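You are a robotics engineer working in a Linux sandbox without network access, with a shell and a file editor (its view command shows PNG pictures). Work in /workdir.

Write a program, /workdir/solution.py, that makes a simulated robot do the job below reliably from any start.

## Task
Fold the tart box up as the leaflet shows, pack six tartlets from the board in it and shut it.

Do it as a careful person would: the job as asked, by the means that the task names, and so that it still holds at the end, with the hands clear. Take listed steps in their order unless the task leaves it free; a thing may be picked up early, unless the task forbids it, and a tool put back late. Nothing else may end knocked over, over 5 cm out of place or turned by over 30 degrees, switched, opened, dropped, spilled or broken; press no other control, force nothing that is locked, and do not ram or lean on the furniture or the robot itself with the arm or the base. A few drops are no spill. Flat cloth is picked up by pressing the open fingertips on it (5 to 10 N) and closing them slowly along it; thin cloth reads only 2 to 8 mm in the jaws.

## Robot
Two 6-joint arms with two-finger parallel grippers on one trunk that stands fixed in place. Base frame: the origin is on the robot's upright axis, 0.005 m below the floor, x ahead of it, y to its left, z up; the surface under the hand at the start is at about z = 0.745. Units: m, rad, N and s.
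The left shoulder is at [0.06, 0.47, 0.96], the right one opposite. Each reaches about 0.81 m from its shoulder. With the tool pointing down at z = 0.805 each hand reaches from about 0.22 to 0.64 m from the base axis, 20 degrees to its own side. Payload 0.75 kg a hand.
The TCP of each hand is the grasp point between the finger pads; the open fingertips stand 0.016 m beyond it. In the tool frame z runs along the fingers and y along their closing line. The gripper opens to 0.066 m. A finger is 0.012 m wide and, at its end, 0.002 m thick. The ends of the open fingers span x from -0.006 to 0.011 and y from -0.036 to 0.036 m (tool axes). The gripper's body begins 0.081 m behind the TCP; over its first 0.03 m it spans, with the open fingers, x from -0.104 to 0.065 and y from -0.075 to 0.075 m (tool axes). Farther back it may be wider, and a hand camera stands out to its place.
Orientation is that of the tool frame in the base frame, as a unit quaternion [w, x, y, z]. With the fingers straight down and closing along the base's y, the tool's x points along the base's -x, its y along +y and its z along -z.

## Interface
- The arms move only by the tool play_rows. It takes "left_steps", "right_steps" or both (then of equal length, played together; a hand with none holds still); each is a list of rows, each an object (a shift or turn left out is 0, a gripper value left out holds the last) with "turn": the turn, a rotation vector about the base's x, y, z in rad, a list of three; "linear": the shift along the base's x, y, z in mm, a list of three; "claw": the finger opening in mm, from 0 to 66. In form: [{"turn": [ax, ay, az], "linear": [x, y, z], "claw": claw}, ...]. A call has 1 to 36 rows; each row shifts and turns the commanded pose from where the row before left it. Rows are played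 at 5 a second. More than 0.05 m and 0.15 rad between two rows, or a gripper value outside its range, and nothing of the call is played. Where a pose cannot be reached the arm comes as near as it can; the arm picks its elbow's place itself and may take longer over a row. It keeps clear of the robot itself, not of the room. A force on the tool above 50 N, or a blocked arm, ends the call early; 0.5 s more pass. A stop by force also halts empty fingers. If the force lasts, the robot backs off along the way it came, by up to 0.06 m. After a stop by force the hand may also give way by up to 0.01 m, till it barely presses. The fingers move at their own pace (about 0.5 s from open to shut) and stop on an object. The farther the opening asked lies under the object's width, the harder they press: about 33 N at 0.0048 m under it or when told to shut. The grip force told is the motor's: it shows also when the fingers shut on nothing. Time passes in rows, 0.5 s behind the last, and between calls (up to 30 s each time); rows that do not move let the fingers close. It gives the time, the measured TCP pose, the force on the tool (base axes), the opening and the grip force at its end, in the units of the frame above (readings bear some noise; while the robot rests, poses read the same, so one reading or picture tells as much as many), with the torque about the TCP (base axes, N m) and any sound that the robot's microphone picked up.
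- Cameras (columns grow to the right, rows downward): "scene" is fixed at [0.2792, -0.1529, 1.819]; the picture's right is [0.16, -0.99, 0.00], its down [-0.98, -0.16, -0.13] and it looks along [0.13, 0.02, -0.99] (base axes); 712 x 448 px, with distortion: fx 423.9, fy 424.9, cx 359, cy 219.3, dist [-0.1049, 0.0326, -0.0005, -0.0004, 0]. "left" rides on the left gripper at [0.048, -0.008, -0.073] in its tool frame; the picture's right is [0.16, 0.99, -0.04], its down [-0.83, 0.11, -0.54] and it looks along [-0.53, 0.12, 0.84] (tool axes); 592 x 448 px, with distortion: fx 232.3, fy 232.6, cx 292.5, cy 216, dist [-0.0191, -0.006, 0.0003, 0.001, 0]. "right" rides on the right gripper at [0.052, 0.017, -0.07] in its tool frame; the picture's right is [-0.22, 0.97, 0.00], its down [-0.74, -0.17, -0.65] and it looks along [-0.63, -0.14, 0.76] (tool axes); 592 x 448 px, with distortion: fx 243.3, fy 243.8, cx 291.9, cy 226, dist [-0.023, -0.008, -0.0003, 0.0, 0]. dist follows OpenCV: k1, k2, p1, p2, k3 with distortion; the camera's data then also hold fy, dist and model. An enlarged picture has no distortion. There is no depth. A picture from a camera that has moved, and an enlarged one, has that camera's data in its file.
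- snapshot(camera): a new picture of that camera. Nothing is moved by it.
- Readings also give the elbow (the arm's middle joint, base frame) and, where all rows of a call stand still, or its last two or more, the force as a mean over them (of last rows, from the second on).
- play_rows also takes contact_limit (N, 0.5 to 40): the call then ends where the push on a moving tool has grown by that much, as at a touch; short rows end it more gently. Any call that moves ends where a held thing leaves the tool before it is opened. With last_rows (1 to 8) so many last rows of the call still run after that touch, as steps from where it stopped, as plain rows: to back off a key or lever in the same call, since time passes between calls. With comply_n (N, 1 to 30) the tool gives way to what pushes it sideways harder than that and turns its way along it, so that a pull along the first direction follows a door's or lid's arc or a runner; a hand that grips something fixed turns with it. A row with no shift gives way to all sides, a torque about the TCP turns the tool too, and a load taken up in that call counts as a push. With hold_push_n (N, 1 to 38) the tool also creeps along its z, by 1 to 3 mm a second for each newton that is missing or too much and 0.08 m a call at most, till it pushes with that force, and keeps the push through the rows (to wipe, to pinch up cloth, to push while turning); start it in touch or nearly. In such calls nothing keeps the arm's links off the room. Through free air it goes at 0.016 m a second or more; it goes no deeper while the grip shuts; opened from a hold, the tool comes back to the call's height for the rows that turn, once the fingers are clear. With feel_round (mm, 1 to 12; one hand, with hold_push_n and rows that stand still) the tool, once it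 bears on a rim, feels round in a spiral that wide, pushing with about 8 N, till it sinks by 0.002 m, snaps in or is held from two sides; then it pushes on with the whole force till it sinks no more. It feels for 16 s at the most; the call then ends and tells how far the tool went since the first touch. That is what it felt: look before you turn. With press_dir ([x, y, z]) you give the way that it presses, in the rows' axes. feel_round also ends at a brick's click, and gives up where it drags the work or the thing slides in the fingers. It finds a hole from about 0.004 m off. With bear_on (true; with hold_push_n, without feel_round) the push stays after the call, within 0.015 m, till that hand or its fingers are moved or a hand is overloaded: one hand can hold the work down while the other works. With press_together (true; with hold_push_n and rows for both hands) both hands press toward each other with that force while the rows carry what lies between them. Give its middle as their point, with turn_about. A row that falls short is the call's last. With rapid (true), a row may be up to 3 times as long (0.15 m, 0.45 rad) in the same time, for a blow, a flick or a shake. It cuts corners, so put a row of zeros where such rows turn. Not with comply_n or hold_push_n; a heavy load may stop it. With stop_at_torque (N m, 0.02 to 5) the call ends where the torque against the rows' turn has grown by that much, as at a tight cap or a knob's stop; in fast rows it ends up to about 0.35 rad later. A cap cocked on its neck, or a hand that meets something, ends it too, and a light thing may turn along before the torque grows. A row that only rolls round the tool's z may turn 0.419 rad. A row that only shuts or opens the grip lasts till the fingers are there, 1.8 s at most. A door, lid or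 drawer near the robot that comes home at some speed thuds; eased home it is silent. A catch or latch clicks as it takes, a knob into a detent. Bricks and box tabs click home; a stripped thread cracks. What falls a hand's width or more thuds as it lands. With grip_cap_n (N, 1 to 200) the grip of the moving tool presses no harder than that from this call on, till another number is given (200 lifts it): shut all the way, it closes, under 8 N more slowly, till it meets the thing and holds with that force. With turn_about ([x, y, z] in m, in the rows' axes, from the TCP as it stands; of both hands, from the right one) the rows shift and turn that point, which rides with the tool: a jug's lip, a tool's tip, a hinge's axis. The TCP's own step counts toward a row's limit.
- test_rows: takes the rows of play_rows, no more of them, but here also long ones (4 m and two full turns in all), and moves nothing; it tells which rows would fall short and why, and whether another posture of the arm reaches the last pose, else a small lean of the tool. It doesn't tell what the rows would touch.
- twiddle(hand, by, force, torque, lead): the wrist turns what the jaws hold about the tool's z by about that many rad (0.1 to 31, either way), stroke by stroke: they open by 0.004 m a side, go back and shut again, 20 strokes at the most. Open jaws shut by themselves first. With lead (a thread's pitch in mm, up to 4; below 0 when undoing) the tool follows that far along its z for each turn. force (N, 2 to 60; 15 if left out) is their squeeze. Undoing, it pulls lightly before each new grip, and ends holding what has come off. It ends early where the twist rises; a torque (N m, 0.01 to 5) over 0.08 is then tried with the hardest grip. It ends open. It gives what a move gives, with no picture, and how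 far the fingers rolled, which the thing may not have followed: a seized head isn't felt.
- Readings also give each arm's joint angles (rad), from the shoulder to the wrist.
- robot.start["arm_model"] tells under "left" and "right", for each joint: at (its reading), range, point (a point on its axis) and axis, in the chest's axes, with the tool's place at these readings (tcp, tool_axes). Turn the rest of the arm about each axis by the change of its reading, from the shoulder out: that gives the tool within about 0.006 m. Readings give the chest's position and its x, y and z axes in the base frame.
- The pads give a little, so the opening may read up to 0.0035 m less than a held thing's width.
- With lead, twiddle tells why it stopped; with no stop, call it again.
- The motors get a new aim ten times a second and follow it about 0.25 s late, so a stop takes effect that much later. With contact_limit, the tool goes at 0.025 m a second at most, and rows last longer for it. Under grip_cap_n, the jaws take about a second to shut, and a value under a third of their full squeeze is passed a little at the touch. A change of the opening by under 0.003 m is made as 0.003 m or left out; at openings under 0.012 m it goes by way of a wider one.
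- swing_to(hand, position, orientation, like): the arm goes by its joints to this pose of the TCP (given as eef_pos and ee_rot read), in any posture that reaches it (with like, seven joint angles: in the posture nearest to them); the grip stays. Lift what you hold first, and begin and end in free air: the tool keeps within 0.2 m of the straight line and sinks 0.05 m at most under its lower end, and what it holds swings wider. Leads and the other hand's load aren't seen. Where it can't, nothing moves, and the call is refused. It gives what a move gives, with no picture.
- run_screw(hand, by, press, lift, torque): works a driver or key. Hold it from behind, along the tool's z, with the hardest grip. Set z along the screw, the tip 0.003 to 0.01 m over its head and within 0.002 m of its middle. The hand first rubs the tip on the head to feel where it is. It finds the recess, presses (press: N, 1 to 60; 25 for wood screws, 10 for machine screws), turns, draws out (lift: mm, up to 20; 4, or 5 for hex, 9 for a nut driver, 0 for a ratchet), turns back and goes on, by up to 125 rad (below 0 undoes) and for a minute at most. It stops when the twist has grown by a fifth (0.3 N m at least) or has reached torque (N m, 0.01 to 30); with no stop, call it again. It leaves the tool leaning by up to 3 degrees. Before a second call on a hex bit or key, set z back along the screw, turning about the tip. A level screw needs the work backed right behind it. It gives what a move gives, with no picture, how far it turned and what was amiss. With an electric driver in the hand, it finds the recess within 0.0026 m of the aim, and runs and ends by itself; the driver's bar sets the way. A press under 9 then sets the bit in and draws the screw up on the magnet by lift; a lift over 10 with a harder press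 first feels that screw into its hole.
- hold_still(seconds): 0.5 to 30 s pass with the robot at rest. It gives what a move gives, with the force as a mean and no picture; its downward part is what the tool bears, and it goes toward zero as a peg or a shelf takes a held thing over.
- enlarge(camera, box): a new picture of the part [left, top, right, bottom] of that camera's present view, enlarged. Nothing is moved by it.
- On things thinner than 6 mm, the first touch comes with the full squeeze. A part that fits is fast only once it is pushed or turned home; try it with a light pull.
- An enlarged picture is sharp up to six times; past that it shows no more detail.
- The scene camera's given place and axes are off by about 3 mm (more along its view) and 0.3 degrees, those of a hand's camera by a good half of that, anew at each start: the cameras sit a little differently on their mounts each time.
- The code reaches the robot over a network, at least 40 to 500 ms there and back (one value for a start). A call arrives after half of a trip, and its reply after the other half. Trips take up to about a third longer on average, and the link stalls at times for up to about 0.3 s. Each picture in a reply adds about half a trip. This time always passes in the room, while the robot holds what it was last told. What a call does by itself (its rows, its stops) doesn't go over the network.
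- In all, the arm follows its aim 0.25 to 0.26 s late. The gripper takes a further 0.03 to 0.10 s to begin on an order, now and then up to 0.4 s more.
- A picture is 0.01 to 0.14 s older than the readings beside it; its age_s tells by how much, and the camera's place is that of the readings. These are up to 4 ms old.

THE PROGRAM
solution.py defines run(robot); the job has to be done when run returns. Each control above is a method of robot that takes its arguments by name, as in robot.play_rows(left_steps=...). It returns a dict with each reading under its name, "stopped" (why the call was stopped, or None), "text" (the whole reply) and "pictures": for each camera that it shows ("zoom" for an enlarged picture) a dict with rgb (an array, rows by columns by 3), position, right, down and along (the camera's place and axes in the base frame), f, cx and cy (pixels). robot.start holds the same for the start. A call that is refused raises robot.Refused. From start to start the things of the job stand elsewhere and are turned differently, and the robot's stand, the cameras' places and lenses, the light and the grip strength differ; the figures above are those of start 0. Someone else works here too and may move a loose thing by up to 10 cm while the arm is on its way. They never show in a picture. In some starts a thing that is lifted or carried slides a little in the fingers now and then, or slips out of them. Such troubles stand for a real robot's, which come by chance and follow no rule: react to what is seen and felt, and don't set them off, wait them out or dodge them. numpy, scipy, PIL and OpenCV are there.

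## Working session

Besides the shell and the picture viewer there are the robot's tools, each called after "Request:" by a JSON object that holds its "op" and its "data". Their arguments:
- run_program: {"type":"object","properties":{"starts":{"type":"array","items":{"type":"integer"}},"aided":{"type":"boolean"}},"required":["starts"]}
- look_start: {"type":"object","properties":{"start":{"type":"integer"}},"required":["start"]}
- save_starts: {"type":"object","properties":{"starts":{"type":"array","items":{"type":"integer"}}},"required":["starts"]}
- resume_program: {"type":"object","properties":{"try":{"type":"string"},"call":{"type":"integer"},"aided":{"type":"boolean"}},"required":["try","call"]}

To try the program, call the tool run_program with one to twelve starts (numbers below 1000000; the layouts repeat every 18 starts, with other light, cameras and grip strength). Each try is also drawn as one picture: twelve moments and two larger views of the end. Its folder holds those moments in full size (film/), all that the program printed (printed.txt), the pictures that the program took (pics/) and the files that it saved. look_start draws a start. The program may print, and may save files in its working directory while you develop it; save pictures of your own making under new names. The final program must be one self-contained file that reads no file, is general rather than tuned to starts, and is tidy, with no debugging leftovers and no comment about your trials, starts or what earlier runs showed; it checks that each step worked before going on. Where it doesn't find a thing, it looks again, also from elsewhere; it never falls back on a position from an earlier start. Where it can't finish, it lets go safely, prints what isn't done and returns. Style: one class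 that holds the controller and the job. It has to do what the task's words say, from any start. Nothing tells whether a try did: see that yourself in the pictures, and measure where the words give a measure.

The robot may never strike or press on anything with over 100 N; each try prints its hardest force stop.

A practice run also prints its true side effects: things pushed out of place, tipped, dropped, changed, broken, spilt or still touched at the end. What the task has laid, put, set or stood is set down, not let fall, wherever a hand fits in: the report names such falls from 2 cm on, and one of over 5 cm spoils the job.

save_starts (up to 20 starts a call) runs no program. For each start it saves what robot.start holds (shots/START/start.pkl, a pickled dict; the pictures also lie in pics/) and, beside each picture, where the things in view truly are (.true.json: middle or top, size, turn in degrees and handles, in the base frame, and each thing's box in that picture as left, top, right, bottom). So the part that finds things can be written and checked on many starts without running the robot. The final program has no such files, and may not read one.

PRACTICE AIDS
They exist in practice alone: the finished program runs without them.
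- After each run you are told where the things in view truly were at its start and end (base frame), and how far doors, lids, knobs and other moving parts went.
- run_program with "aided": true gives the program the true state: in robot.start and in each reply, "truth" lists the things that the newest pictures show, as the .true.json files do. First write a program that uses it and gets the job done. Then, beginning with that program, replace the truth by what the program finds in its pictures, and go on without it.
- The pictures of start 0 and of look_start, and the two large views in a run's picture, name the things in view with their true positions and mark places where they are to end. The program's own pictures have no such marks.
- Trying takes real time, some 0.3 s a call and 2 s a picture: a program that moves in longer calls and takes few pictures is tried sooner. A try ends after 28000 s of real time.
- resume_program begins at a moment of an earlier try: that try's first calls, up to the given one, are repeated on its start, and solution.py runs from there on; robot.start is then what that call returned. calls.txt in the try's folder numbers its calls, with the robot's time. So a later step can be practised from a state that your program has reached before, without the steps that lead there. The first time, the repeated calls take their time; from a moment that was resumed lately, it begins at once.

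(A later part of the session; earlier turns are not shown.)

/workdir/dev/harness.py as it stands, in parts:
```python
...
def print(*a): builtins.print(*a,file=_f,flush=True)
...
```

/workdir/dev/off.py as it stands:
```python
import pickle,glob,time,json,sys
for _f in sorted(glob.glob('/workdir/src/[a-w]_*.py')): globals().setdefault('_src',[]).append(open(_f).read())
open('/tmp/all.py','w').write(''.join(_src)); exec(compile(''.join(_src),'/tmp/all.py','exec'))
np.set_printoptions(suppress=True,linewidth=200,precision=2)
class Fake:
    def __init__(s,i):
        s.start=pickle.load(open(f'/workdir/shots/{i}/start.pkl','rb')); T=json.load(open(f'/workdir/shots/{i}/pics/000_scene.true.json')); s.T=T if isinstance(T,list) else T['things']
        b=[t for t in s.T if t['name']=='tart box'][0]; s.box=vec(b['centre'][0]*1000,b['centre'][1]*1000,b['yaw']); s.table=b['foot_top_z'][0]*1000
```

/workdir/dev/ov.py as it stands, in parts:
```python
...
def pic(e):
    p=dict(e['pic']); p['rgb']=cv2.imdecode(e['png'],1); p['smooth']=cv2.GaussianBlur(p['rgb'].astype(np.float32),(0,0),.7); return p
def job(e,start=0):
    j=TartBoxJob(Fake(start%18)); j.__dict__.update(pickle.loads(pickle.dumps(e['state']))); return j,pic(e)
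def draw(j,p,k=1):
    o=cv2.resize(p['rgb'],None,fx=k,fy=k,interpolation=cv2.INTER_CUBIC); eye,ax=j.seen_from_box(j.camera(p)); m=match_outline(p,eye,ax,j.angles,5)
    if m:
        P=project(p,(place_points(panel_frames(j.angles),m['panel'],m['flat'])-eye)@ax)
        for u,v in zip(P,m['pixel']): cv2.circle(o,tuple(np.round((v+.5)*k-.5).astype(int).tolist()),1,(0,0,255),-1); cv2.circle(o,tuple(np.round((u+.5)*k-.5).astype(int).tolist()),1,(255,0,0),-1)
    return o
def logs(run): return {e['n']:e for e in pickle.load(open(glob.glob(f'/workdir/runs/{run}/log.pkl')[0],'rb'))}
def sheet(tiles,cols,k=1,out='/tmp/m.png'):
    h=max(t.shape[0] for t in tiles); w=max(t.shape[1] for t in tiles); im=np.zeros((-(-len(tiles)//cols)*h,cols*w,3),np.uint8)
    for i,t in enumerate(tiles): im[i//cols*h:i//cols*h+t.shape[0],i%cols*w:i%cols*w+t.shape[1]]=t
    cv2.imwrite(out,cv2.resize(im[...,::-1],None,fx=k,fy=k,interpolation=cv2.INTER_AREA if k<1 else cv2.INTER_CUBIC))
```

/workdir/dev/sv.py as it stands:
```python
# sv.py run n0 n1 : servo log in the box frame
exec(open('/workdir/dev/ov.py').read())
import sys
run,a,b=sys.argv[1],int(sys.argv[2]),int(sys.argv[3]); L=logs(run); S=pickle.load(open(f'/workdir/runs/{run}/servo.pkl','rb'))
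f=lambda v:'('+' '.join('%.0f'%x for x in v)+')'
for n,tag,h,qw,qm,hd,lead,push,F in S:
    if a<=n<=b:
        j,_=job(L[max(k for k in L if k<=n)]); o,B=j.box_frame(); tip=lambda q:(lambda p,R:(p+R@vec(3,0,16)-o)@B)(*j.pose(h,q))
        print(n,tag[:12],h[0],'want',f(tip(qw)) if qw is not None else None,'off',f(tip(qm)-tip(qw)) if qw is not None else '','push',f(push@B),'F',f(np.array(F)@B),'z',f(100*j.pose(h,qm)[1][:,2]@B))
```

```bash
cd /workdir && cat dev/harness.py dev/ov.py; cat o.sh fl.sh
```

```text
import zlib, pickle, builtins, traceback, time
np.set_printoptions(suppress=True, linewidth=200, precision=1)
_f=open('out.txt','w')
def print(*a): builtins.print(*a,file=_f,flush=True)
_s=lambda a,k=1:'('+' '.join('%.*f'%(k,x) for x in a)+')'
_n=lambda n:''.join(w[0] for w in n.split())
class Dev(TartBoxJob):
    def __init__(s,robot):
        s.n=0; s.T={}; s.log=[]; s.tips={h:0 for h in HANDS}; s.shown={}; s.t0=None; s.quiet=False; s.looking=None; s.take(robot.start); super().__init__(robot)
    def take(s,r):
        for t in r.get('truth',[]):
            if t['name']!='tartlet': s.T[t['name'].replace('tart box ','')]=t
        N={t['name']:t for t in r.get('truth',[])}
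        if 'tart box lid' in N and 'tart box' in N and 'tart box back wall' not in N:
            b=N['tart box']; d=(np.array(N['tart box lid']['pivot'])-b['centre'])*1000@about(Z,b['yaw']); s.T['back wall']=dict(now=bearing((d[1]-86.5,d[2]-b['tilt']*1.5))-b['tilt'])
        if 'truth' in r: s.fresh=[t['name'].replace('tart box ','') for t in r['truth']]; s.tarts=[t for t in r['truth'] if t['name']=='tartlet']
    def call(s,c,**k):
        s.n+=1; r=super().call(c,**k); s.take(r)
        if c!='snapshot' and c!='enlarge':
            extra=[l for l in r['text'].split('\n') if not l.startswith(('time','left_','right_','chest','left joints','right joints','stops so far','head pan'))]
            if extra: print('  !!',[e[:200] for e in extra])
        return r
    def tbox(s):
        b=s.T['tart box']; t=vec(b['centre'][0]*1000,b['centre'][1]*1000,b['yaw'])
        if s.t0 is None: s.t0=s.box-t
        return t+s.t0
    def truth(s):
        if not s.T: return ''
        d=s.tbox()-s.box; now={'box':(_s(np.r_[d[:2]@about(Z,s.box[2])[:2,:2],d[2]],0) if abs(d).max()>1.6 else '0')+('tilt%g'%s.T['tart box']['tilt'] if s.T['tart box']['tilt'] else '')}
        now.update({_n(n):'%.0f'%(round(t['now'])+0.) for n,t in s.T.items() if 'now' in t})
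        o=' '.join('%s=%s'%kv for kv in now.items() if s.shown.get(kv[0],'0')!=kv[1]); s.shown=now; return o
    def sync(s,box=True):
        s.angles.update({n:t['now'] for n,t in s.T.items() if n in s.angles})
        if box: s.box=s.tbox()
    def move(s,left=(),right=(),**k):
        import sys; fr=sys._getframe(1); n=s.n
        while fr.f_code.co_name in ('settle','travel','follow'): fr=fr.f_back
        tag=fr.f_code.co_name; K=SPLIT.get(tag)
        if K and (not len(left) or not len(right)):
            for i in range(0,max(len(left),len(right)),K): s.move1(tag,left[i:i+K],right[i:i+K],**k)
        else: s.move1(tag,left,right,**k)
    def move1(s,tag,left,right,**k):
        n=s.n
        try: super().move(left,right,**k)
        finally:
            for h,w in zip(HANDS,(left,right)):
                if len(w): SERVO.append((s.n,tag,h,s.joints(h,*s.wanted[h]),s.motors(h),s.heading[h].copy(),s.lead[h].copy(),s.push[h],s.reading[h+'_contact_force']))
            o='%d %s:'%(s.n,tag); c,B=s.box_frame()
            for h,w in zip(HANDS,(left,right)):
                if not len(w):
                    if tag in SPLIT and s.push[h].any(): o+=' %sF%s'%(h[0],_s(s.reading[h+'_contact_force']@B,0))
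                    continue
                p,R=s.pose(h); g=s.gap(h); sd=np.sign(w[-1]['tip'][1]); tp=lambda k:_s((p+R@vec(3,k*(g/2+1),16)-c)@B)
                o+=' %s%s%s F%s g%.1f/%.0f'%(h[0].upper(),tp(sd),tp(-sd) if sd else '',_s(s.reading[h+'_contact_force']@B,0),g,s.reading[h+'_grip_force'])+(' z%s y%s'%(_s(R[:,2]@B,2),_s(R[:,1]@B,2)) if tag in SPLIT else '')
            if s.n>n and not s.quiet and tag not in QUIET: print(o,s.truth())
    def picture(s,camera,reply=None):
        p=super().picture(camera,reply)
        if reply is not s.robot.start: s.log.append(dict(n=s.n,pic={k:v for k,v in p.items() if k not in('smooth','rgb')},png=cv2.imencode('.png',p['rgb'])[1],state=s.state(),look=s.looking,motors={h:s.motors(h) for h in HANDS},gaps={h:s.gap(h) for h in HANDS}))
        return p
    def state(s): return pickle.loads(pickle.dumps({k:v for k,v in s.__dict__.items() if k not in('overview','robot','log','reading','heights','room','support','board')}))
    def close_up(s,*a):
        p=super().close_up(*a)
        if s.looking and AIDED: s.sync(False)
        return p
    def look(s,*a,**k):
        b=s.box.copy(); an=dict(s.angles); s.looking=(s.n,a,k)
        if AIDED: s.sync(False)
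        try: r=super().look(*a,**k)
        finally: s.looking=None
        d=s.box-b
        print('%d look'%s.n,_s(np.r_[d[:2]@about(Z,b[2])[:2,:2],d[2]],0),' '.join('%s~%.0f'%(_n(n),s.angles[n]) for n in dict(a[0] if a else ())),'%d/%d'%s.counts,s.truth())
        if AIDED:
            s.sync(False); d=s.tbox()-s.box
            if abs(d).max()>4: s.sync()
        return r
    def find_blank(s):
        super().find_blank()
        if s.T: s.t0=None; s.tbox()
    def mark(s,name): open('state_%s.pkl'%name,'wb').write(zlib.compress(pickle.dumps({**s.state(),**{k:np.minimum(s.__dict__[k],250).astype(s.__dict__[k].dtype).round() for k in ('heights','room','support','board') if k in s.__dict__},'stage':name}))); print('== mark',name,s.n,'t=%.0f'%s.reading['time'])
SERVO=[]; SPLIT={}
QUIET={'calibrate','park','hover','hold_down','approach','lift_off','pry','carry','release_box','hold_box','transfer','bring','hover','bend','crease','fold_front_ear','seat_far_ear','fold_back_ears','raise_back_wall'}
STATE=None; AIDED=True
def run(robot):
    g=Dev(robot)
    if STATE: g.__dict__.update(pickle.loads(zlib.decompress(STATE))); g.take(robot.start); g.overview=g.picture('scene')
    try: exp(g)
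    except Trouble as e: print('TROUBLE',e,[f.name for f in traceback.extract_tb(e.__traceback__)])
    except Exception: print(traceback.format_exc()[-700:])
    finally: g.mark('end'); pickle.dump(g.log,open('log.pkl','wb')); pickle.dump(SERVO,open('servo.pkl','wb'))
exec(open('/workdir/dev/off.py').read())
def pic(e):
    p=dict(e['pic']); p['rgb']=cv2.imdecode(e['png'],1); p['smooth']=cv2.GaussianBlur(p['rgb'].astype(np.float32),(0,0),.7); return p
def job(e,start=0):
    j=TartBoxJob(Fake(start%18)); j.__dict__.update(pickle.loads(pickle.dumps(e['state']))); return j,pic(e)
def draw(j,p,k=1):
    o=cv2.resize(p['rgb'],None,fx=k,fy=k,interpolation=cv2.INTER_CUBIC); eye,ax=j.seen_from_box(j.camera(p)); m=match_outline(p,eye,ax,j.angles,5)
    if m:
        P=project(p,(place_points(panel_frames(j.angles),m['panel'],m['flat'])-eye)@ax)
        for u,v in zip(P,m['pixel']): cv2.circle(o,tuple(np.round((v+.5)*k-.5).astype(int).tolist()),1,(0,0,255),-1); cv2.circle(o,tuple(np.round((u+.5)*k-.5).astype(int).tolist()),1,(255,0,0),-1)
    return o
def logs(run): return {e['n']:e for e in pickle.load(open(glob.glob(f'/workdir/runs/{run}/log.pkl')[0],'rb'))}
def sheet(tiles,cols,k=1,out='/tmp/m.png'):
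    h=max(t.shape[0] for t in tiles); w=max(t.shape[1] for t in tiles); im=np.zeros((-(-len(tiles)//cols)*h,cols*w,3),np.uint8)
    for i,t in enumerate(tiles): im[i//cols*h:i//cols*h+t.shape[0],i%cols*w:i%cols*w+t.shape[1]]=t
    cv2.imwrite(out,cv2.resize(im[...,::-1],None,fx=k,fy=k,interpolation=cv2.INTER_AREA if k<1 else cv2.INTER_CUBIC))
#!/bin/bash
# o.sh run [tail-lines]
for d in /workdir/runs/$1*; do echo "# $d"; sed 's/ z([^)]*) y([^)]*)//; s/; the commanded pose is now the measured one//' $d/out.txt | tail -n ${2:-200} | cut -c1-${3:-190}; done
#!/bin/bash
# fl.sh run from to : compact log between two patterns
for d in /workdir/runs/$1*; do echo "# ${d##*/}"; sed -n "/$2/,/$3/p" $d/out.txt | grep -v 'left the tool' | sed 's/_front_wall//; s/_inner_wall//; s/_tabs_home//; s/_far_ear//; s/)([^)]*) F/) F/; s/ z([^)]*) y([^)]*)//' | cut -c1-${4:-150}; done
```

```bash
cd /workdir && grep -v '^edge' runs/110_start36/out.txt | cut -c1-170 | tail -42; ./fl.sh 110_start119 'mark packed' 'mark end' 170; ./fl.sh 110_start101 'mark packed' 'mark end' 170
```

```text
goal right side [404.  196.  -12.5] [135.8]
104 look (-2 0 -3)  294/24 box=(2 -0 0)
110 look (-3 2 -1) rs~77 307/22 box=0 rbe=-1 rs=74 rfe=-1
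113 look (0 -0 0) rs~-6 312/150 
118 look (1 0 -0) rs~82 310/21 ls=75 rs=78
121 look (0 -0 0) rs~-10 306/156 
126 look (3 1 -0) rs~84 314/24 rs=80
== mark sides 126 t=338
goal left front ear [412. 192.   0.] [152.]
132 look (-4 -0 1)  181/91 ls=76
140 look (-3 1 1) lfe~82 180/81 lfe=81
goal right front ear [372.  192.  -17.5] [157.4]
145 look (-2 1 0)  209/91 box=(2 -1 1)
153 look (2 -1 -1) rfe~84 226/88 box=0 bw=1 fw=-1 wt=1 rfe=82
== mark ears 153 t=440
154 look (-0 0 -0)  225/86 
plan 553 5
  !! ["right hand out of reach, approached as far as the arm can: row 26 (row 26: the arm would meet the robot's body; short by 0.004 m and 0.0 rad)"]
  !! ["right hand out of reach, approached as far as the arm can: row 1 (row 1: the arm would meet the robot's body; short by 0.022 m and 0.017 rad)"]
  !! ["right hand out of reach, approached as far as the arm can: row 1 (row 1: the arm would meet the robot's body; short by 0.024 m and 0.017 rad)"]
  !! ["right hand out of reach, approached as far as the arm can: row 1 (row 1: the arm would meet the robot's body; short by 0.023 m and 0.017 rad)"]
  !! ["right hand out of reach, approached as far as the arm can: row 1 (row 1: the arm would meet the robot's body; short by 0.024 m and 0.017 rad)"]
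  !! ["right hand out of reach, approached as far as the arm can: row 28 (row 28: the arm would meet the robot's body; short by 0.008 m and 0.0 rad)"]
179 look (0 1 0)  114/99 box=(2 0 -0) bw=0 fw=0
plan 167 124
  !! ["right hand out of reach, approached as far as the arm can: row 7 (row 7: the arm would meet the robot's body; short by 0.007 m and 0.0 rad)"]
189 take_over_front_wall: L(51.2 -49.2 33.5)(50.9 -105.0 33.0) F(1 1 2) g53.8/0 box=(-4 0 -0)
190 take_over_front_wall: R(-79.4 -80.3 87.1)(-99.4 -53.3 112.3) F(-1 9 -4) g40.0/0 
search 101 121
search 101 121
195 look (403 81 -157)  185/189 box=(405 -87 157)
Trouble folding the front wall: the left arm can't reach there
200 look (-0 0 -0)  184/186 
goal front [456. 176.   0.] [112.]
plan 20000 614
Trouble folding the front wall: the left arm can't reach there
205 look (-0 -0 -0)  184/189 
goal front [456. 176.   0.] [112.]
plan 20000 614
Trouble folding the front wall: the left arm can't reach there
Not done front
== mark end 209 t=542
# 110_start119
== mark packed 461 t=1123
466 look (1 -0 0)  253/56 
plan 316 41
472 look (2 -3 -1) bw~92 l~60 lf~59 191/75 bw=90 lf=58 l=61
Trouble shutting the lid: the left arm can't reach there
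480 look (-0 1 -0) bw~47 l~35 lf~56 328/92 bw=44 l=37 llw=93 lbe=90
486 look (1 0 -0)  243/85 
plan 425 43
492 look (1 -0 0) bw~88 l~65 lf~55 183/77 box=(0 2 -0) bw=87 lf=55 l=66
Trouble shutting the lid: the left arm can't reach there
501 look (-0 1 0) bw~48 l~35 lf~57 330/90 box=0 bw=46 lf=58 l=38
506 look (0 -0 -0)  236/91 
plan 425 42
512 look (5 -7 2) bw~86 l~65 lf~58 171/95 box=(-0 2 -0) bw=85 l=66 llw=94
Trouble shutting the lid: the left arm can't reach there
Not done shut
== mark end 519 t=1292
# 110_start101
== mark packed 517 t=1302
521 look (-0 3 -0)  236/75 box=(-1 -3 0)
527 look (0 -6 -0) bw~90 l~61 lf~53 230/81 box=0 bw=90 lf=54 l=60
Trouble shutting the lid: the left arm can't follow that way
536 look (0 0 -0) bw~44 l~35 lf~57 341/98 bw=45 l=36
540 look (-1 -0 -0)  251/104 lbe=90
546 look (-0 -1 0) bw~89 l~64 lf~53 223/77 bw=89 l=64
tuck 6 [-4.4  4.1  1.2]
tuck 8 [-4.9  3.9  1.1]
tuck 10 [-4.8  2.  -0.1]
tuck 12 [-4.9  2.1  0.1]
558 look (0 -2 -0) bw~90 l~85 lf~98 239/20 fw=89 bw=90 lf=94 l=75 rbe=90
561 press_lid: L(0.2 -23.7 61.1) F(-4 4 6) g0.0/24 bw=89 l=85
562 press_lid: L(0.9 -24.8 55.8) F(-4 3 5) g0.0/24 fw=90 lf=92 l=88
563 press_lid: L(2.0 -26.7 51.4) F(-1 0 4) g0.0/24 lf=90 l=90
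564 press_lid: L(0.5 -24.1 67.1) F(-1 -0 -4) g0.0/23 lf=89 l=91
fit (90, 90, 90) 339 48
fit (53, 52, 55) 276 91
== mark shut 567 t=1442
== mark end 567 t=1442
```

```bash
cd /workdir && grep -v '^edge' runs/110_start36/out.txt | cut -c1-170 | head -22; cat > /tmp/t.py <<'E'
exec(open('/workdir/dev/ov.py').read())
import zlib
T=[]
for r in ('110_start36','110_start142','110_start102','110_start119'):
    L=logs(r); e=[e for e in L.values() if e['pic']['camera']=='scene' and pic(e)['rgb'].shape[1]==712][0]
    st=pickle.loads(zlib.decompress(open(f'/workdir/runs/{r}/state_cal.pkl','rb').read()))
    m=np.dstack([st['support']*120+(st['heights']>0)*100,st['board']*200,np.minimum(st['heights']*2,255)]).astype(np.uint8)[::-1,::-1]
    T+=[pic(e)['rgb'],cv2.resize(m,None,fx=1.7,fy=1.7,interpolation=0)]; print(r,np.round(e['pic']['position'],2),pic(e)['rgb'].shape)
sheet(T,2,.9)
E
python3 /tmp/t.py
```

```text
blank [494.8  21.1   1.4] 747.2 336 17
left [ 0.4 -0.3 -0.  -1.   2.6  1.1 12.6 -6.  -0.3 -1.7 -1.4 -0.  -0.3  0.2  0. ] 1783 35
right [ 0.1 -0.3  0.4 -0.2  0.2  1.1  7.8 -6.   2.1 -2.5 -1.4 -0.5 -0.1 -0.   0. ] 920 39
39 look (0 -0 0)  337/15 
== mark cal 39 t=86
42 look (-0 0 -0) ls~1 532/18 
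58 look (16 5 1) ls~37 523/17 ls=35
67 look (-3 1 -0) ls~71 495/38 ls=68
goal left side [396. 188. -10.] [132.]
74 look (3 0 0)  233/44 
80 look (1 1 0) ls~79 192/35 ls=76 lbe=-1 lfe=-1
83 look (0 -0 0) rs~-0 347/64 
99 look (-14 -1 1) rs~54 249/94 rs=50
goal right side [404.  196.  -12.5] [135.8]
104 look (-2 0 -3)  294/24 box=(2 -0 0)
110 look (-3 2 -1) rs~77 307/22 box=0 rbe=-1 rs=74 rfe=-1
113 look (0 -0 0) rs~-6 312/150 
118 look (1 0 -0) rs~82 310/21 ls=75 rs=78
121 look (0 -0 0) rs~-10 306/156 
126 look (3 1 -0) rs~84 314/24 rs=80
== mark sides 126 t=338
goal left front ear [412. 192.   0.] [152.]
110_start36 [0.19 0.72 1.41] (448, 712, 3)
110_start142 [0.02 1.06 1.4 ] (448, 712, 3)
110_start102 [0.07 0.83 1.45] (448, 712, 3)
110_start119 [-0.02 -0.27  1.59] (448, 712, 3)
```

View /tmp/m.png

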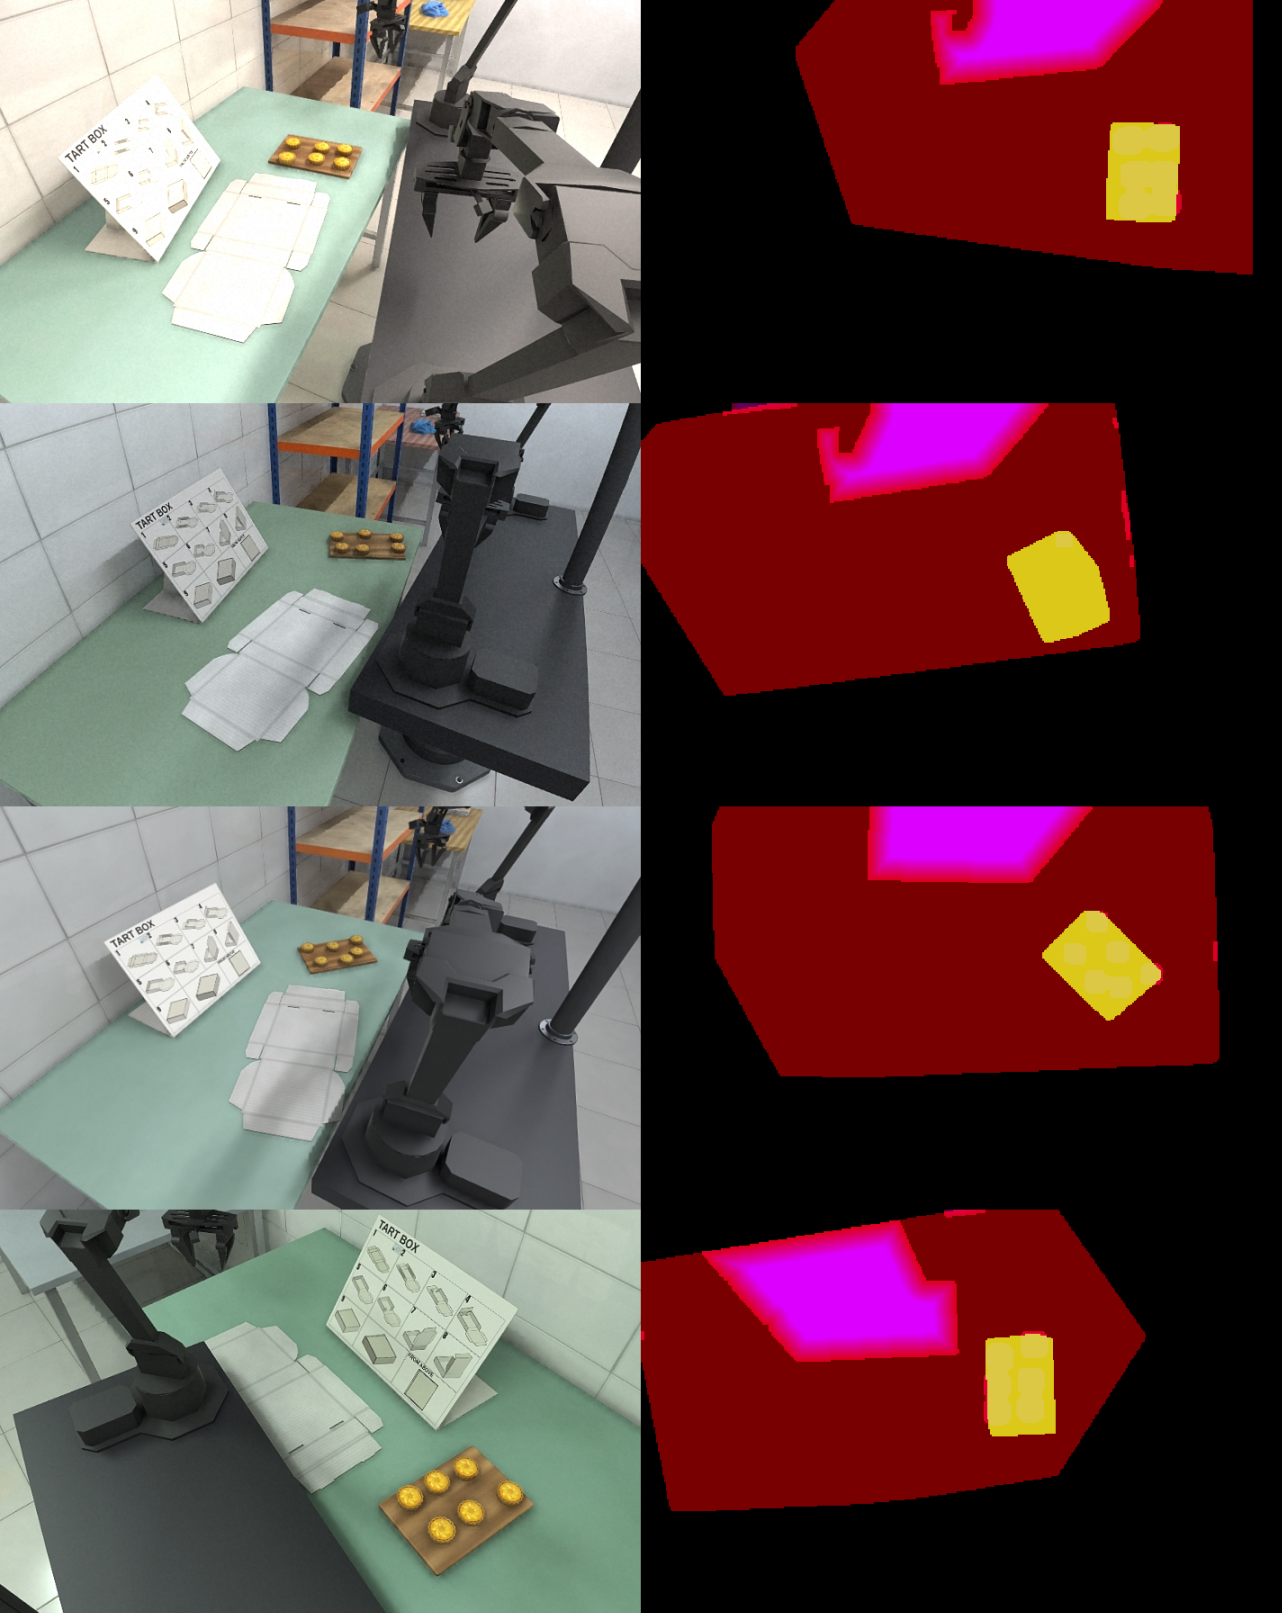

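```bash
cd /workdir && cat src/f_flap.py src/h_back.py
```

```text
    # ---- Folding a flap with one hand: one finger holds the card down inside the crease, the other works the flap

    def rolled(self, flap, roll):
        """The way the fingers point and close when the hand is rolled over a crease."""
        out = flap["out"]
        along = (out * sin(roll) - Z * cos(roll)) * cos(flap["skew"]) + np.cross(out, Z) * sin(flap["skew"])
        return along, flap["sense"] * (out * cos(roll) + Z * sin(roll))

    def straddle(self, flap, inside, height, roll, gap, claw=None, press=0.0, pull=0.0, **more):
        """The holding fingertip `inside` the crease, with the hand rolled so that the other finger rises."""
        return self.at(flap["crease"] - flap["out"] * inside + Z * height, *self.rolled(flap, roll), gap if claw is None else claw,
                       finger=-flap["sense"], gap=gap, push=-press * Z - pull * flap["out"], **more)

    def flaps(self, name):
        """The places along a flap's crease, and the turns of the hand, at which it can be worked."""
        _, out, crease, corners = PANELS[name]
        corners, lengthwise = np.c_[corners, np.zeros(len(corners))], abs(np.cross(out, Z))
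        edge = corners[corners @ out > (corners @ out).max() - 1] @ lengthwise
        return [dict(name=name, out=out, length=(corners @ out).max() - crease, sense=sense, skew=skew, aside=abs(aside),
                     crease=out * crease + lengthwise * (edge.mean() + aside * np.ptp(edge)))
                for aside in (0, 0.27, -0.27) for sense in (1, -1) for skew in (0, 12, -12, 24, -24)]

    def flap(self, name):
        """The handiest way for the left hand to straddle a flap's crease."""
        def effort(flap):
            way = [self.straddle(flap, 63.5 - flap["length"] + roll / 4, CARD, roll, 66 - roll, press=30, pull=4) for roll in range(0, 43, 7)]
            return min(self.effort("left", way), self.effort("left", way[:-1]) + 100) + 30 * flap["aside"]

        return min((dict(flap, effort=effort(flap)) for flap in self.flaps(name)), key=lambda flap: flap["effort"])

    def hold_down(self, flap, inside, roll, press):
        self.approach("left", [self.straddle(flap, inside, height, roll, 66) for height in (75, 10)])
        self.move([self.straddle(flap, inside, CARD, roll, 66, press=press * k / 3, pull=k, speed=5) for k in range(4)])
        self.errors["left"][8] -= 0.6 * np.clip(self.tip_height("left", -flap["sense"]) - CARD, -4, 4)

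    def easing(self, flap, inside, roll, press):
        """The way to let a flap spring back slowly."""
        return [self.straddle(flap, inside, CARD, roll, gap, press=press) for gap in np.r_[np.arange(self.gap("left") + 4, 64, 6), 66]]

    def lift_off(self, flap, inside, roll):
        self.move([self.straddle(flap, inside, CARD, roll, 66, press=12), self.straddle(flap, inside, 8, roll, 66),
                   self.straddle(flap, inside, 12, 0, 66), self.straddle(flap, min(inside, 25), 60, 0, 66)])

    def pry(self, flap, enough, squeeze=17, pull=7, dip=2.3, press=30):
        """Pinch the flap's edge and roll the hand, so that friction lifts it; then again, with a deeper hold each time."""
        length, name = flap["length"], flap["name"]
        inside = 63.5 - length * cos(self.angles[name]) - 2 * sin(self.angles[name])

        def roll_and_gap(angle, depth):
            edge = vec(inside + length * cos(angle), length * sin(angle) - 2.7)
            gap = np.sqrt(max(edge @ edge - depth ** 2, 1))
            return bearing(edge) - bearing((gap, depth)), gap - 1

        self.hold_down(flap, inside, -dip, press)
        for _ in range(4):
            depth = max(length * sin(self.angles[name]) - 0.7, 0)
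            steps = [(*roll_and_gap(angle, depth), angle) for angle in np.arange(self.angles[name], 115, 4)]
            gap = steps[0][1]
            self.move([self.straddle(flap, inside, CARD, -dip, gap, gap - 12, press, pull - 1)] * 6, grip_cap_n=squeeze if depth < 6 else 12)
            steps = [(roll, gap, angle) for roll, gap, angle in steps[1:]
                     if roll < 33 + min(depth, 8) and (roll < 15 or self.can_reach("left", self.straddle(flap, inside, CARD, roll, gap), 0.02))]
            self.move([self.straddle(flap, inside, CARD, roll, gap, max(gap - 12, 0), press + 4, pull + 1) for roll, gap, _ in steps])
            roll, gap, angle = steps[-1]
            held = self.reading["left_grip_force"] > 4
            self.move(self.easing(flap, inside, roll, press) + [self.straddle(flap, inside, CARD, 0, 66, press=press)] * held)
            if not held:
                break
            self.angles[name], roll = rest_angle(angle - 4), 0
            if self.angles[name] > enough + 3:
                break
        self.lift_off(flap, inside, roll)

    def bend(self, flap, end, press=28):
        """Close the fingers on a flap that is off the table, roll the hand on over it, and let it come back slowly."""
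        length, angle = flap["length"], self.angles[flap["name"]]
        inside = min(60 - length * cos(angle), 45)
        end = end if inside > length + 3 else min(end, 140)     # or the flap's edge would meet the holding finger
        steps = [(0, 66, angle)]
        for a in np.arange(angle, end, 0.5):
            face = np.linspace(0, length, 100)[:, None] * vec(cos(a), sin(a)) + vec(inside + 1.6 * sin(a), -2 - 1.6 * cos(a))
            if a < 138:
                roll = np.clip((a - 65) * 0.75, 0, 42)
                touched = np.argmax(face @ vec(cos(roll), sin(roll)) * (face @ vec(-sin(roll), cos(roll)) >= 0))
            else:
                roll = bearing(face[touched])
            gap = min(face[touched] @ vec(cos(roll), sin(roll)) - 1, steps[-1][1])
            if steps[-1][1] - gap >= 3 or abs(roll - steps[-1][0]) > 4 or a >= end - 0.5:
                steps.append((roll, gap, a))
        steps = [step for step in steps if not step[0] or self.can_reach("left", self.straddle(flap, inside, CARD, *step[:2]), 0.02)]
        end = steps[-1][2]
        self.hold_down(flap, inside, 0, press)
        self.move([self.straddle(flap, inside, CARD, roll, gap, None, press, np.interp(a, (30, 120, 150), (2, 5, 0))) for roll, gap, a in steps],
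                  grip_cap_n=200)
        rest = self.angles[flap["name"]] = rest_angle(end)
        back = [step for step in steps[::-1] if step[2] > rest - 15]
        self.move([self.straddle(flap, inside, CARD, roll, gap, None, press) for roll, gap, _ in back])
        self.move(self.easing(flap, inside, back[-1][0], press))
        self.lift_off(flap, inside, back[-1][0])

    def on_wall(self, flap, angle, up, box=None, **more):
        """The fingertips shut on a standing flap, `up` from its crease."""
        out, roll = flap["out"], np.clip(angle - 90, 0, 50)
        return self.at(flap["crease"] + Z * CARD / 2 + (out * cos(angle) + Z * sin(angle)) * up, *self.rolled(flap, roll), 0, box, **more)

    def crease(self, name, end=152, press=24):
        """Take a standing side by its top and press it over."""
        angle, rest = self.angles[name], rest_angle(end - 16)
        angles = np.r_[np.arange(angle, end, 5), end, np.arange(end, rest, -4)]
        self.follow("left", self.best_ways(left=[
            pinching([self.on_wall(flap, a, 35, push=-Z * np.interp(a, (85, 100, 145), (0, 5, press))) for a in angles], 44)
            for flap in self.flaps(name) if not flap["aside"]]))
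        self.angles[name] = rest

    def carry(self, *steps):
        """Slide the box by one of its sides to where the next steps are best done."""
        def sliding(flap):
            angle = self.angles[flap["name"]]
            return pinching([self.on_wall(flap, a, 26, box) for a, box in ((angle, self.box), *((90, box) for box in boxes), (angle, goal))], 48)

        goal = self.work_place(*steps)
        handles = [name for name in SIDE_WALLS if self.angles[name] > 40]
        if goal is self.box or not handles:
            return
        print("goal", steps[0], goal, self.clearance(goal[None]))  # DEV
        boxes = self.slide_way(goal)
        self.follow("left", self.best_ways(left=[sliding(flap) for name in handles for flap in self.flaps(name)]))
        self.box = goal
        self.park("left")
        self.look()

    def raise_flap(self, name, enough):
        for _ in range(5):
            flap = self.flap(name)
            below = self.straddle(flap, 16, 0, 0, 66)
            self.hover("left", below["tcp"], [below["axes"][:, 1]], 150)
            self.angles[name] = self.edge_angle(self.look({name: 15}, ["left"])[1], name, 0.013)
            if self.angles[name] > enough:
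                return
            self.pry(flap, enough)
        raise Trouble(f"the {name} won't come up")

    # ---- The back and the lid

    def astride(self, name, angles, place, along, sense):
        """The fingertips shut on a panel. The place and the way they point are given as on the flat blank."""
        axes, shift = panel_frames(angles)[name]
        return self.at(axes @ vec(*place, CARD / 2) + shift, axes @ along, axes[:, 2] * sense, 0)

    def hold_box(self):
        """The right hand takes the near side by its front end, with its bulk turned away from the lid."""
        grips = [self.astride("left side", {"left side": 89}, (-130.5, -46), X * cos(lean) + Y * sin(lean), sense)
                 for sense in (1, -1) for lean in (35, 40)]
        way = self.best_ways(right=[taking(grip, 30) + [dict(grip, push=-Z * 12)] for grip in grips if grip["axes"][2, 0] > 0])
        self.follow("right", [dict(way[1], tcp=way[1]["tcp"] + Z * 45)] + way[1:])
        return way[-1]

    def release_box(self, grip):
        away = self.box_frame()[1] @ vec(-3, -16, 22)
        self.move(right=[backed(grip, 0, claw) for claw in (0, 30, 30)] + [dict(backed(grip, 0, 30), tcp=grip["tcp"] + away * k) for k in (1, (4, 4, 1))])

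    def fold_back_ears(self, *names):
        """One finger pushes each ear round and squeezes it against its side, which the other finger backs."""
        def squeezing(sign, sense, lean):
            steps = [(-18, 38, 32), (-18, 38, 32), (8, 36, 18), (22, 27, 16), (30, 12, 16), (33, -5, 16), (31, -18, 14), (25, -27, 10),
                     (17, -32, 6), (11, -34, 4), (7, -35, 3), (7, -35, 3)]
            steps += steps[:3:-1] + [(30, 12, 16)]
            return [self.at(vec(sign * (96.5 - inside), 83.3 + behind, 28 if 0 < k < len(steps) - 1 else 75), Y * -sin(lean) - Z * cos(lean),
                            X * sense, inside + outside - 2, finger=-sign * sense, speed=9) for k, (inside, behind, outside) in enumerate(steps)]

        grip = self.hold_box()
        self.look()
        for name in names:
            sign = PANELS[PANELS[name][0]][1][0]
            self.follow("left", self.best_ways(left=[squeezing(sign, sense, lean) for sense in (1, -1) for lean in (0, 12)]))
            self.angles[name] = 90
        self.release_box(grip)

    def fold_lid_wing(self, name):
        self.carry(name)
        self.raise_flap(name, 28)
        self.bend(self.flap(name), 174)

    def fold_lid_flap(self, name):
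        self.raise_flap(name, 28)
        self.bend(self.flap(name), 108)

    def raise_back_wall(self, name):
        """The right hand tips the box; the left gets a finger under the lid and swings it up, which creases the back wall."""
        def sweep(sense, lean, aside):
            steps = [(262, 80), (246, 10), (196, 12)] + [(194 * cos(a), 194 * sin(a)) for a in (*range(12, 93, 10), 96, *range(90, 29, -10))]
            return [self.at(vec(0, 86.5 + s, z), about(Z, aside) @ vec(0, -sin(lean), -cos(lean)), Y * sense, 64, finger=sense, speed=12)
                    for s, z in steps + [(205, 70), (245, 90)]]

        self.carry("back")
        grip = self.hold_box()
        self.look()
        way = self.best_ways(left=[sweep(sense, lean, aside) for sense in (1, -1) for lean in (40, 45) for aside in (0, 15, 30)])
        self.move(right=[self.tipped(grip, -Y * 88, 5)])
        self.follow("left", way[:3])
        self.move(right=[backed(grip, 0, 0), grip])
        self.move(way[3:])
        self.angles[name] = 28
        self.release_box(grip)

    def fold_back(self):
        self.carry("back")
        self.insist(self.fold_back_ears, 86, "left back ear", "right back ear")
        self.mark("be")  # DEV
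        for side in ("right", "left"):
            self.insist(self.fold_lid_wing, 88, side + " lid wing")
        self.insist(self.fold_lid_flap, 45, "lid flap")
        self.mark("flat")  # DEV
        self.insist(self.raise_back_wall, 15, "back wall")
```

```bash
cd /workdir && ./fl.sh 110_start142 'mark ears' 'mark front' 130 | head -30;  ./fl.sh 110_start142 'mark front' 'mark end' 150 | grep -v '^holds\|^offset\|^edge\|^transfer'
```

```text
# 110_start142
== mark ears 223 t=694
224 look (0 0 0)  298/8 
plan 63 2
  !! ['stopped in row 13 (left hand): the force on the tool passed its limit at 56 N (the readings are from after the stop); the c
Trouble folding the front wall: stopped in row 13 (left hand): the force on the tool passed its limit at 56 N (the readings are fr
240 look (4 25 -0)  158/165 box=(0 27 0) iw=1 wt=17 fw=3 lfe=70
goal front [384. 248.   0.] [24.8]
244 look (-3 24 0)  232/75 box=(1 2 1)
plan 63 0
254 look (0 -1 0)  283/58 box=(1 2 0) iw=9 wt=90 fw=91 lfe=90 rfe=108 ls=89 rs=77
262 take_over: L(54.0 -48.4 40.3) F(-2 0 10) g53.9/0 box=(-1 3 -1) iw=21 wt=92 fw=85 lfe=89 rfe=89 ls=90 rs=90
263 take_over: R(-84.3 -77.9 85.2) F(2 8 -6) g39.8/0 box=(-1 2 0) iw=22 fw=86
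264 look (-2 0 -0)  333/45 box=(1 2 1) wt=93
268 tuck: L(57.8 -66.9 15.9) F(-2 2 12) g22.9/3 box=(2 -1 -0) iw=61 wt=97 fw=89 lfe=90 rfe=90
269 tuck: L(57.7 -79.4 17.3) F(-1 -0 0) g8.3/32 box=(2 -0 -0) iw=109 wt=71 fw=90 ls=88 rs=88
270 press: L(57.1 -79.1 15.6) F(-1 4 22) g8.3/33 box=0 iw=108 wt=72
271 press: R(-68.4 -73.5 61.3) F(0 0 2) g39.8/0 
272 press: R(-67.9 -73.6 52.8) F(-3 -7 15) g39.1/0 iw=107 wt=73
273 press: R(-67.9 -73.4 52.3) F(-2 -7 22) g38.4/0 box=(2 -0 -0) iw=105 wt=75 ls=89 rs=89
274 press: R(-67.9 -73.4 51.9) F(1 3 26) g37.9/0 iw=102 wt=79
  !! ['heard: click, click']
275 press: R(-67.8 -73.2 51.5) F(1 -2 34) g37.5/0 iw=100 wt=81
276 press: L(56.4 -65.7 13.4) F(-2 3 1) g36.2/0 box=0 iw=84 wt=95 ls=90 rs=90
277 press: L(54.9 -64.4 68.8) F(1 -1 -3) g36.2/0 fw=89
278 press: R(-67.5 -71.9 80.3) F(2 10 -4) g39.8/0 
280 look (1 -3 -1) fw~91 348/54 
== mark front 280 t=855
# 110_start142
== mark front 280 t=855
goal back [392. 204.   0.] [76.]
284 look (1 -1 -0)  316/60 box=(1 2 0)
288 look (0 -0 -0)  334/11 box=(1 3 0)
298 look (1 -1 -0) lbe~90 rbe~86 324/52 box=(0 2 1) rs=91 lbe=91 rbe=90
== mark be 298 t=921
301 look (0 0 0) rlw~-1 492/120 
313 look (-1 1 -0) rlw~67 471/117 box=(1 2 1) rlw=63
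323 look (-1 -0 0) rlw~99 323/49 box=(0 2 1) rlw=94
326 look (-0 -0 -0) llw~2 385/207 box=(1 3 1)
338 look (5 -0 1) llw~49 437/153 box=(0 2 0) llw=43
346 look (1 0 -0) llw~81 255/93 llw=71
349 look (-0 -0 -0) llw~74 440/185 box=(1 2 0)
357 look (2 -0 0) llw~112 332/76 box=(0 2 0) llw=93
360 look (-0 1 -0) lf~3 410/100 box=0
375 look (1 -12 1) lf~40 375/103 box=(0 3 -0) lf=42
385 look (1 -6 0) lf~56 306/110 box=(0 3 0) lf=54
== mark flat 385 t=1172
388 look (-2 3 -0)  274/117 box=0
398 look (0 -1 0) bw~26 309/76 bw=27 l=-1 lf=48
== mark back 398 t=1219
goal packing [344. 112.  15.] [17.6]
search 75 100
search 75 100
search 75 100
411 look (-2 1 0)  75/100 
search 60 99
search 60 99
search 60 99
420 look (0 -1 0) bw~26 l~0 60/99 box=(1 2 -0)
search 60 102
search 60 102
search 60 102
450 look (-0 0 -0) bw~26 l~0 60/102 
search 58 124
search 58 124
search 127 181
483 look (2 71 180) bw~15 l~-2 127/181 box=(-0 70 -180)
search 51 281
search 100 220
search 100 220
513 look (4 68 -181) bw~14 l~-2 94/131 box=(2 0 0) bw=13 lbe=90
only 5
search 115 152
search 115 152
search 115 152
545 look (-10 1 -2) bw~12 l~-2 115/152 box=(2 -1 0) bw=12 l=-2
search 111 162
search 111 162
search 111 162
576 look (0 -1 -0) bw~12 l~-2 111/162 box=(2 -0 0)
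search 118 159
search 118 159
search 118 159
618 look (-0 0 -0) bw~12 l~-2 118/159 box=(2 -1 0)
search 125 157
search 125 157
search 125 157
645 look (0 0 0) bw~12 l~-2 125/157 
675 look (3 -3 -0) bw~12 l~-2 143/164 box=(2 0 1)
tarts [[53, -24], [-55, -21], [0, 36], [2, -20], [51, 37], [-61, 38]] 6
== mark packed 677 t=1711
681 look (0 -1 0)  146/169 box=(2 1 0)
  !! ['stopped in row 5 (left hand): the arm was blocked; the commanded pose is now the measured one']
Trouble shutting the lid: stopped in row 5 (left hand): the arm was blocked; the commanded pose is now the measured one
  !! ['stopped in row 8 (left hand): the arm was blocked; the commanded pose is now the measured one']
The left hand is held up: stopped in row 8 (left hand): the arm was blocked; the commanded pose is now the measured one
search 108 225
search 108 225
702 look (-3 -2 -1)  108/225 box=(3 -4 1) rs=90 bw=32 l=-18 lbe=91 lf=78
  !! ['stopped in row 18 (left hand): the arm was blocked; the commanded pose is now the measured one']
Trouble shutting the lid: stopped in row 18 (left hand): the arm was blocked; the commanded pose is now the measured one
plan 164 227
713 look (1 2 -1)  180/166 box=(3 -17 0) bw=36 l=-40 lf=83
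plan 194 69
search 101 153
search 101 153
723 look (1 -12 -0) bw~90 l~59 lf~54 101/153 box=(3 -6 -1) bw=42
tuck 6 [  9.2 -18.2   0.8]
search 69 181
search 93 148
736 look (-1 161 -0) bw~91 l~83 lf~98 96/143 box=(5 -167 -0) l=-53
741 press_lid: L(-1.5 -24.1 60.6) F(-3 2 2) g0.0/25 box=(8 -25 1) bw=35
742 press_lid: L(-1.3 -24.8 54.4) F(-4 3 2) g0.0/25 
743 press_lid: L(-0.4 -25.4 50.3) F(-0 1 3) g0.0/25 
744 press_lid: L(1.3 -22.9 67.5) F(-0 -1 -5) g0.0/25 
Trouble shutting the lid: the lid springs open
Not done shut
== mark end 751 t=1917
```

```bash
cd /workdir && cat > /tmp/t.py <<'E'
exec(open('/workdir/dev/ov.py').read())
L=logs('110_start142'); T=[]
ns=[n for n,e in L.items() if e['look'] and e['pic']['camera']=='scene']
print(ns[-45:])
for n in (398,408,672,681,700,713):
    n=min(ns,key=lambda k:abs(k-n)); j,p=job(L[n]); T.append(draw(j,p)); print(n,T[-1].shape)
sheet(T,3,.8)
E
python3 /tmp/t.py; python3 dev/sv.py 110_start142 676 700 | cut -c1-200; sed -n '681,690p' runs/110_start142/calls.txt | cut -c1-200; ls runs/110_start142/film
```

```text
[508, 509, 513, 537, 538, 539, 540, 541, 545, 568, 569, 570, 571, 572, 576, 610, 611, 612, 613, 614, 618, 637, 638, 639, 640, 641, 645, 675, 681, 698, 699, 700, 701, 702, 713, 719, 720, 721, 722, 723, 732, 733, 734, 735, 736]
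398 (449, 712, 3)
407 (449, 712, 3)
675 (449, 712, 3)
681 (449, 712, 3)
700 (449, 712, 3)
713 (449, 712, 3)
678 approach r want (-97 -46 36) off (-2 1 -2) push (0 0 0) F (0 1 2) z (1 58 -82)
679 approach r want (-97 -46 36) off (1 1 0) push (0 0 0) F (-1 0 -4) z (1 57 -82)
680 hold_box r want (-97 -46 36) off (1 1 1) push (0 0 -12) F (3 6 5) z (2 57 -82)
682 approach l want (-0 333 39) off (-3 -2 -0) push (0 0 0) F (1 1 3) z (-17 -70 -69)
683 approach l want (-0 333 39) off (-1 -1 -0) push (0 0 0) F (-2 -2 -2) z (-17 -70 -70)
687 lower_lid l want (48 88 113) off (0 -0 0) push (0 0 0) F (-3 12 -2) z (-8 -62 -78)
688 let_go l want (52 116 148) off (2 -0 0) push (0 0 0) F (3 -2 -5) z (-8 -62 -78)
691 park l want (-47 87 169) off (0 -0 0) push (0 0 0) F (0 4 -4) z (-24 -44 -87)
692 let_go l want (-36 106 208) off (1 -1 2) push (0 0 0) F (1 0 -5) z (-23 -44 -87)
693 park l want (-223 159 245) off (0 -2 5) push (0 0 0) F (-0 -0 -2) z (-0 -1 -100)
694 let_go r want (-95 -76 73) off (0 1 2) push (0 0 0) F (4 5 -4) z (2 57 -82)
695 park r want (-180 -663 245) off (-1 -2 4) push (0 0 0) F (3 -2 1) z (1 -1 -100)
696 approach r want (-97 -47 36) off (-0 1 -0) push (0 0 0) F (1 1 2) z (2 57 -82)
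697 hold_box r want (-97 -47 36) off (-2 1 -2) push (0 0 -12) F (-1 -4 18) z (1 58 -82)
681 1722.5 s enlarge
682 1729.5 s play_rows
683 1730.5 s play_rows
684 1738.5 s play_rows
685 1740.3 s play_rows
686 1741.4 s swing_to
687 1742.5 s swing_to
688 1745.5 s play_rows
689 1747.9 s play_rows
690 1749.0 s swing_to
00_0s.png
01_100s.png
02_345s.png
03_671s.png
04_1029s.png
05_1264s.png
06_1416s.png
07_1483s.png
08_1592s.png
09_1645s.png
10_1841s.png
11_1917s.png
```

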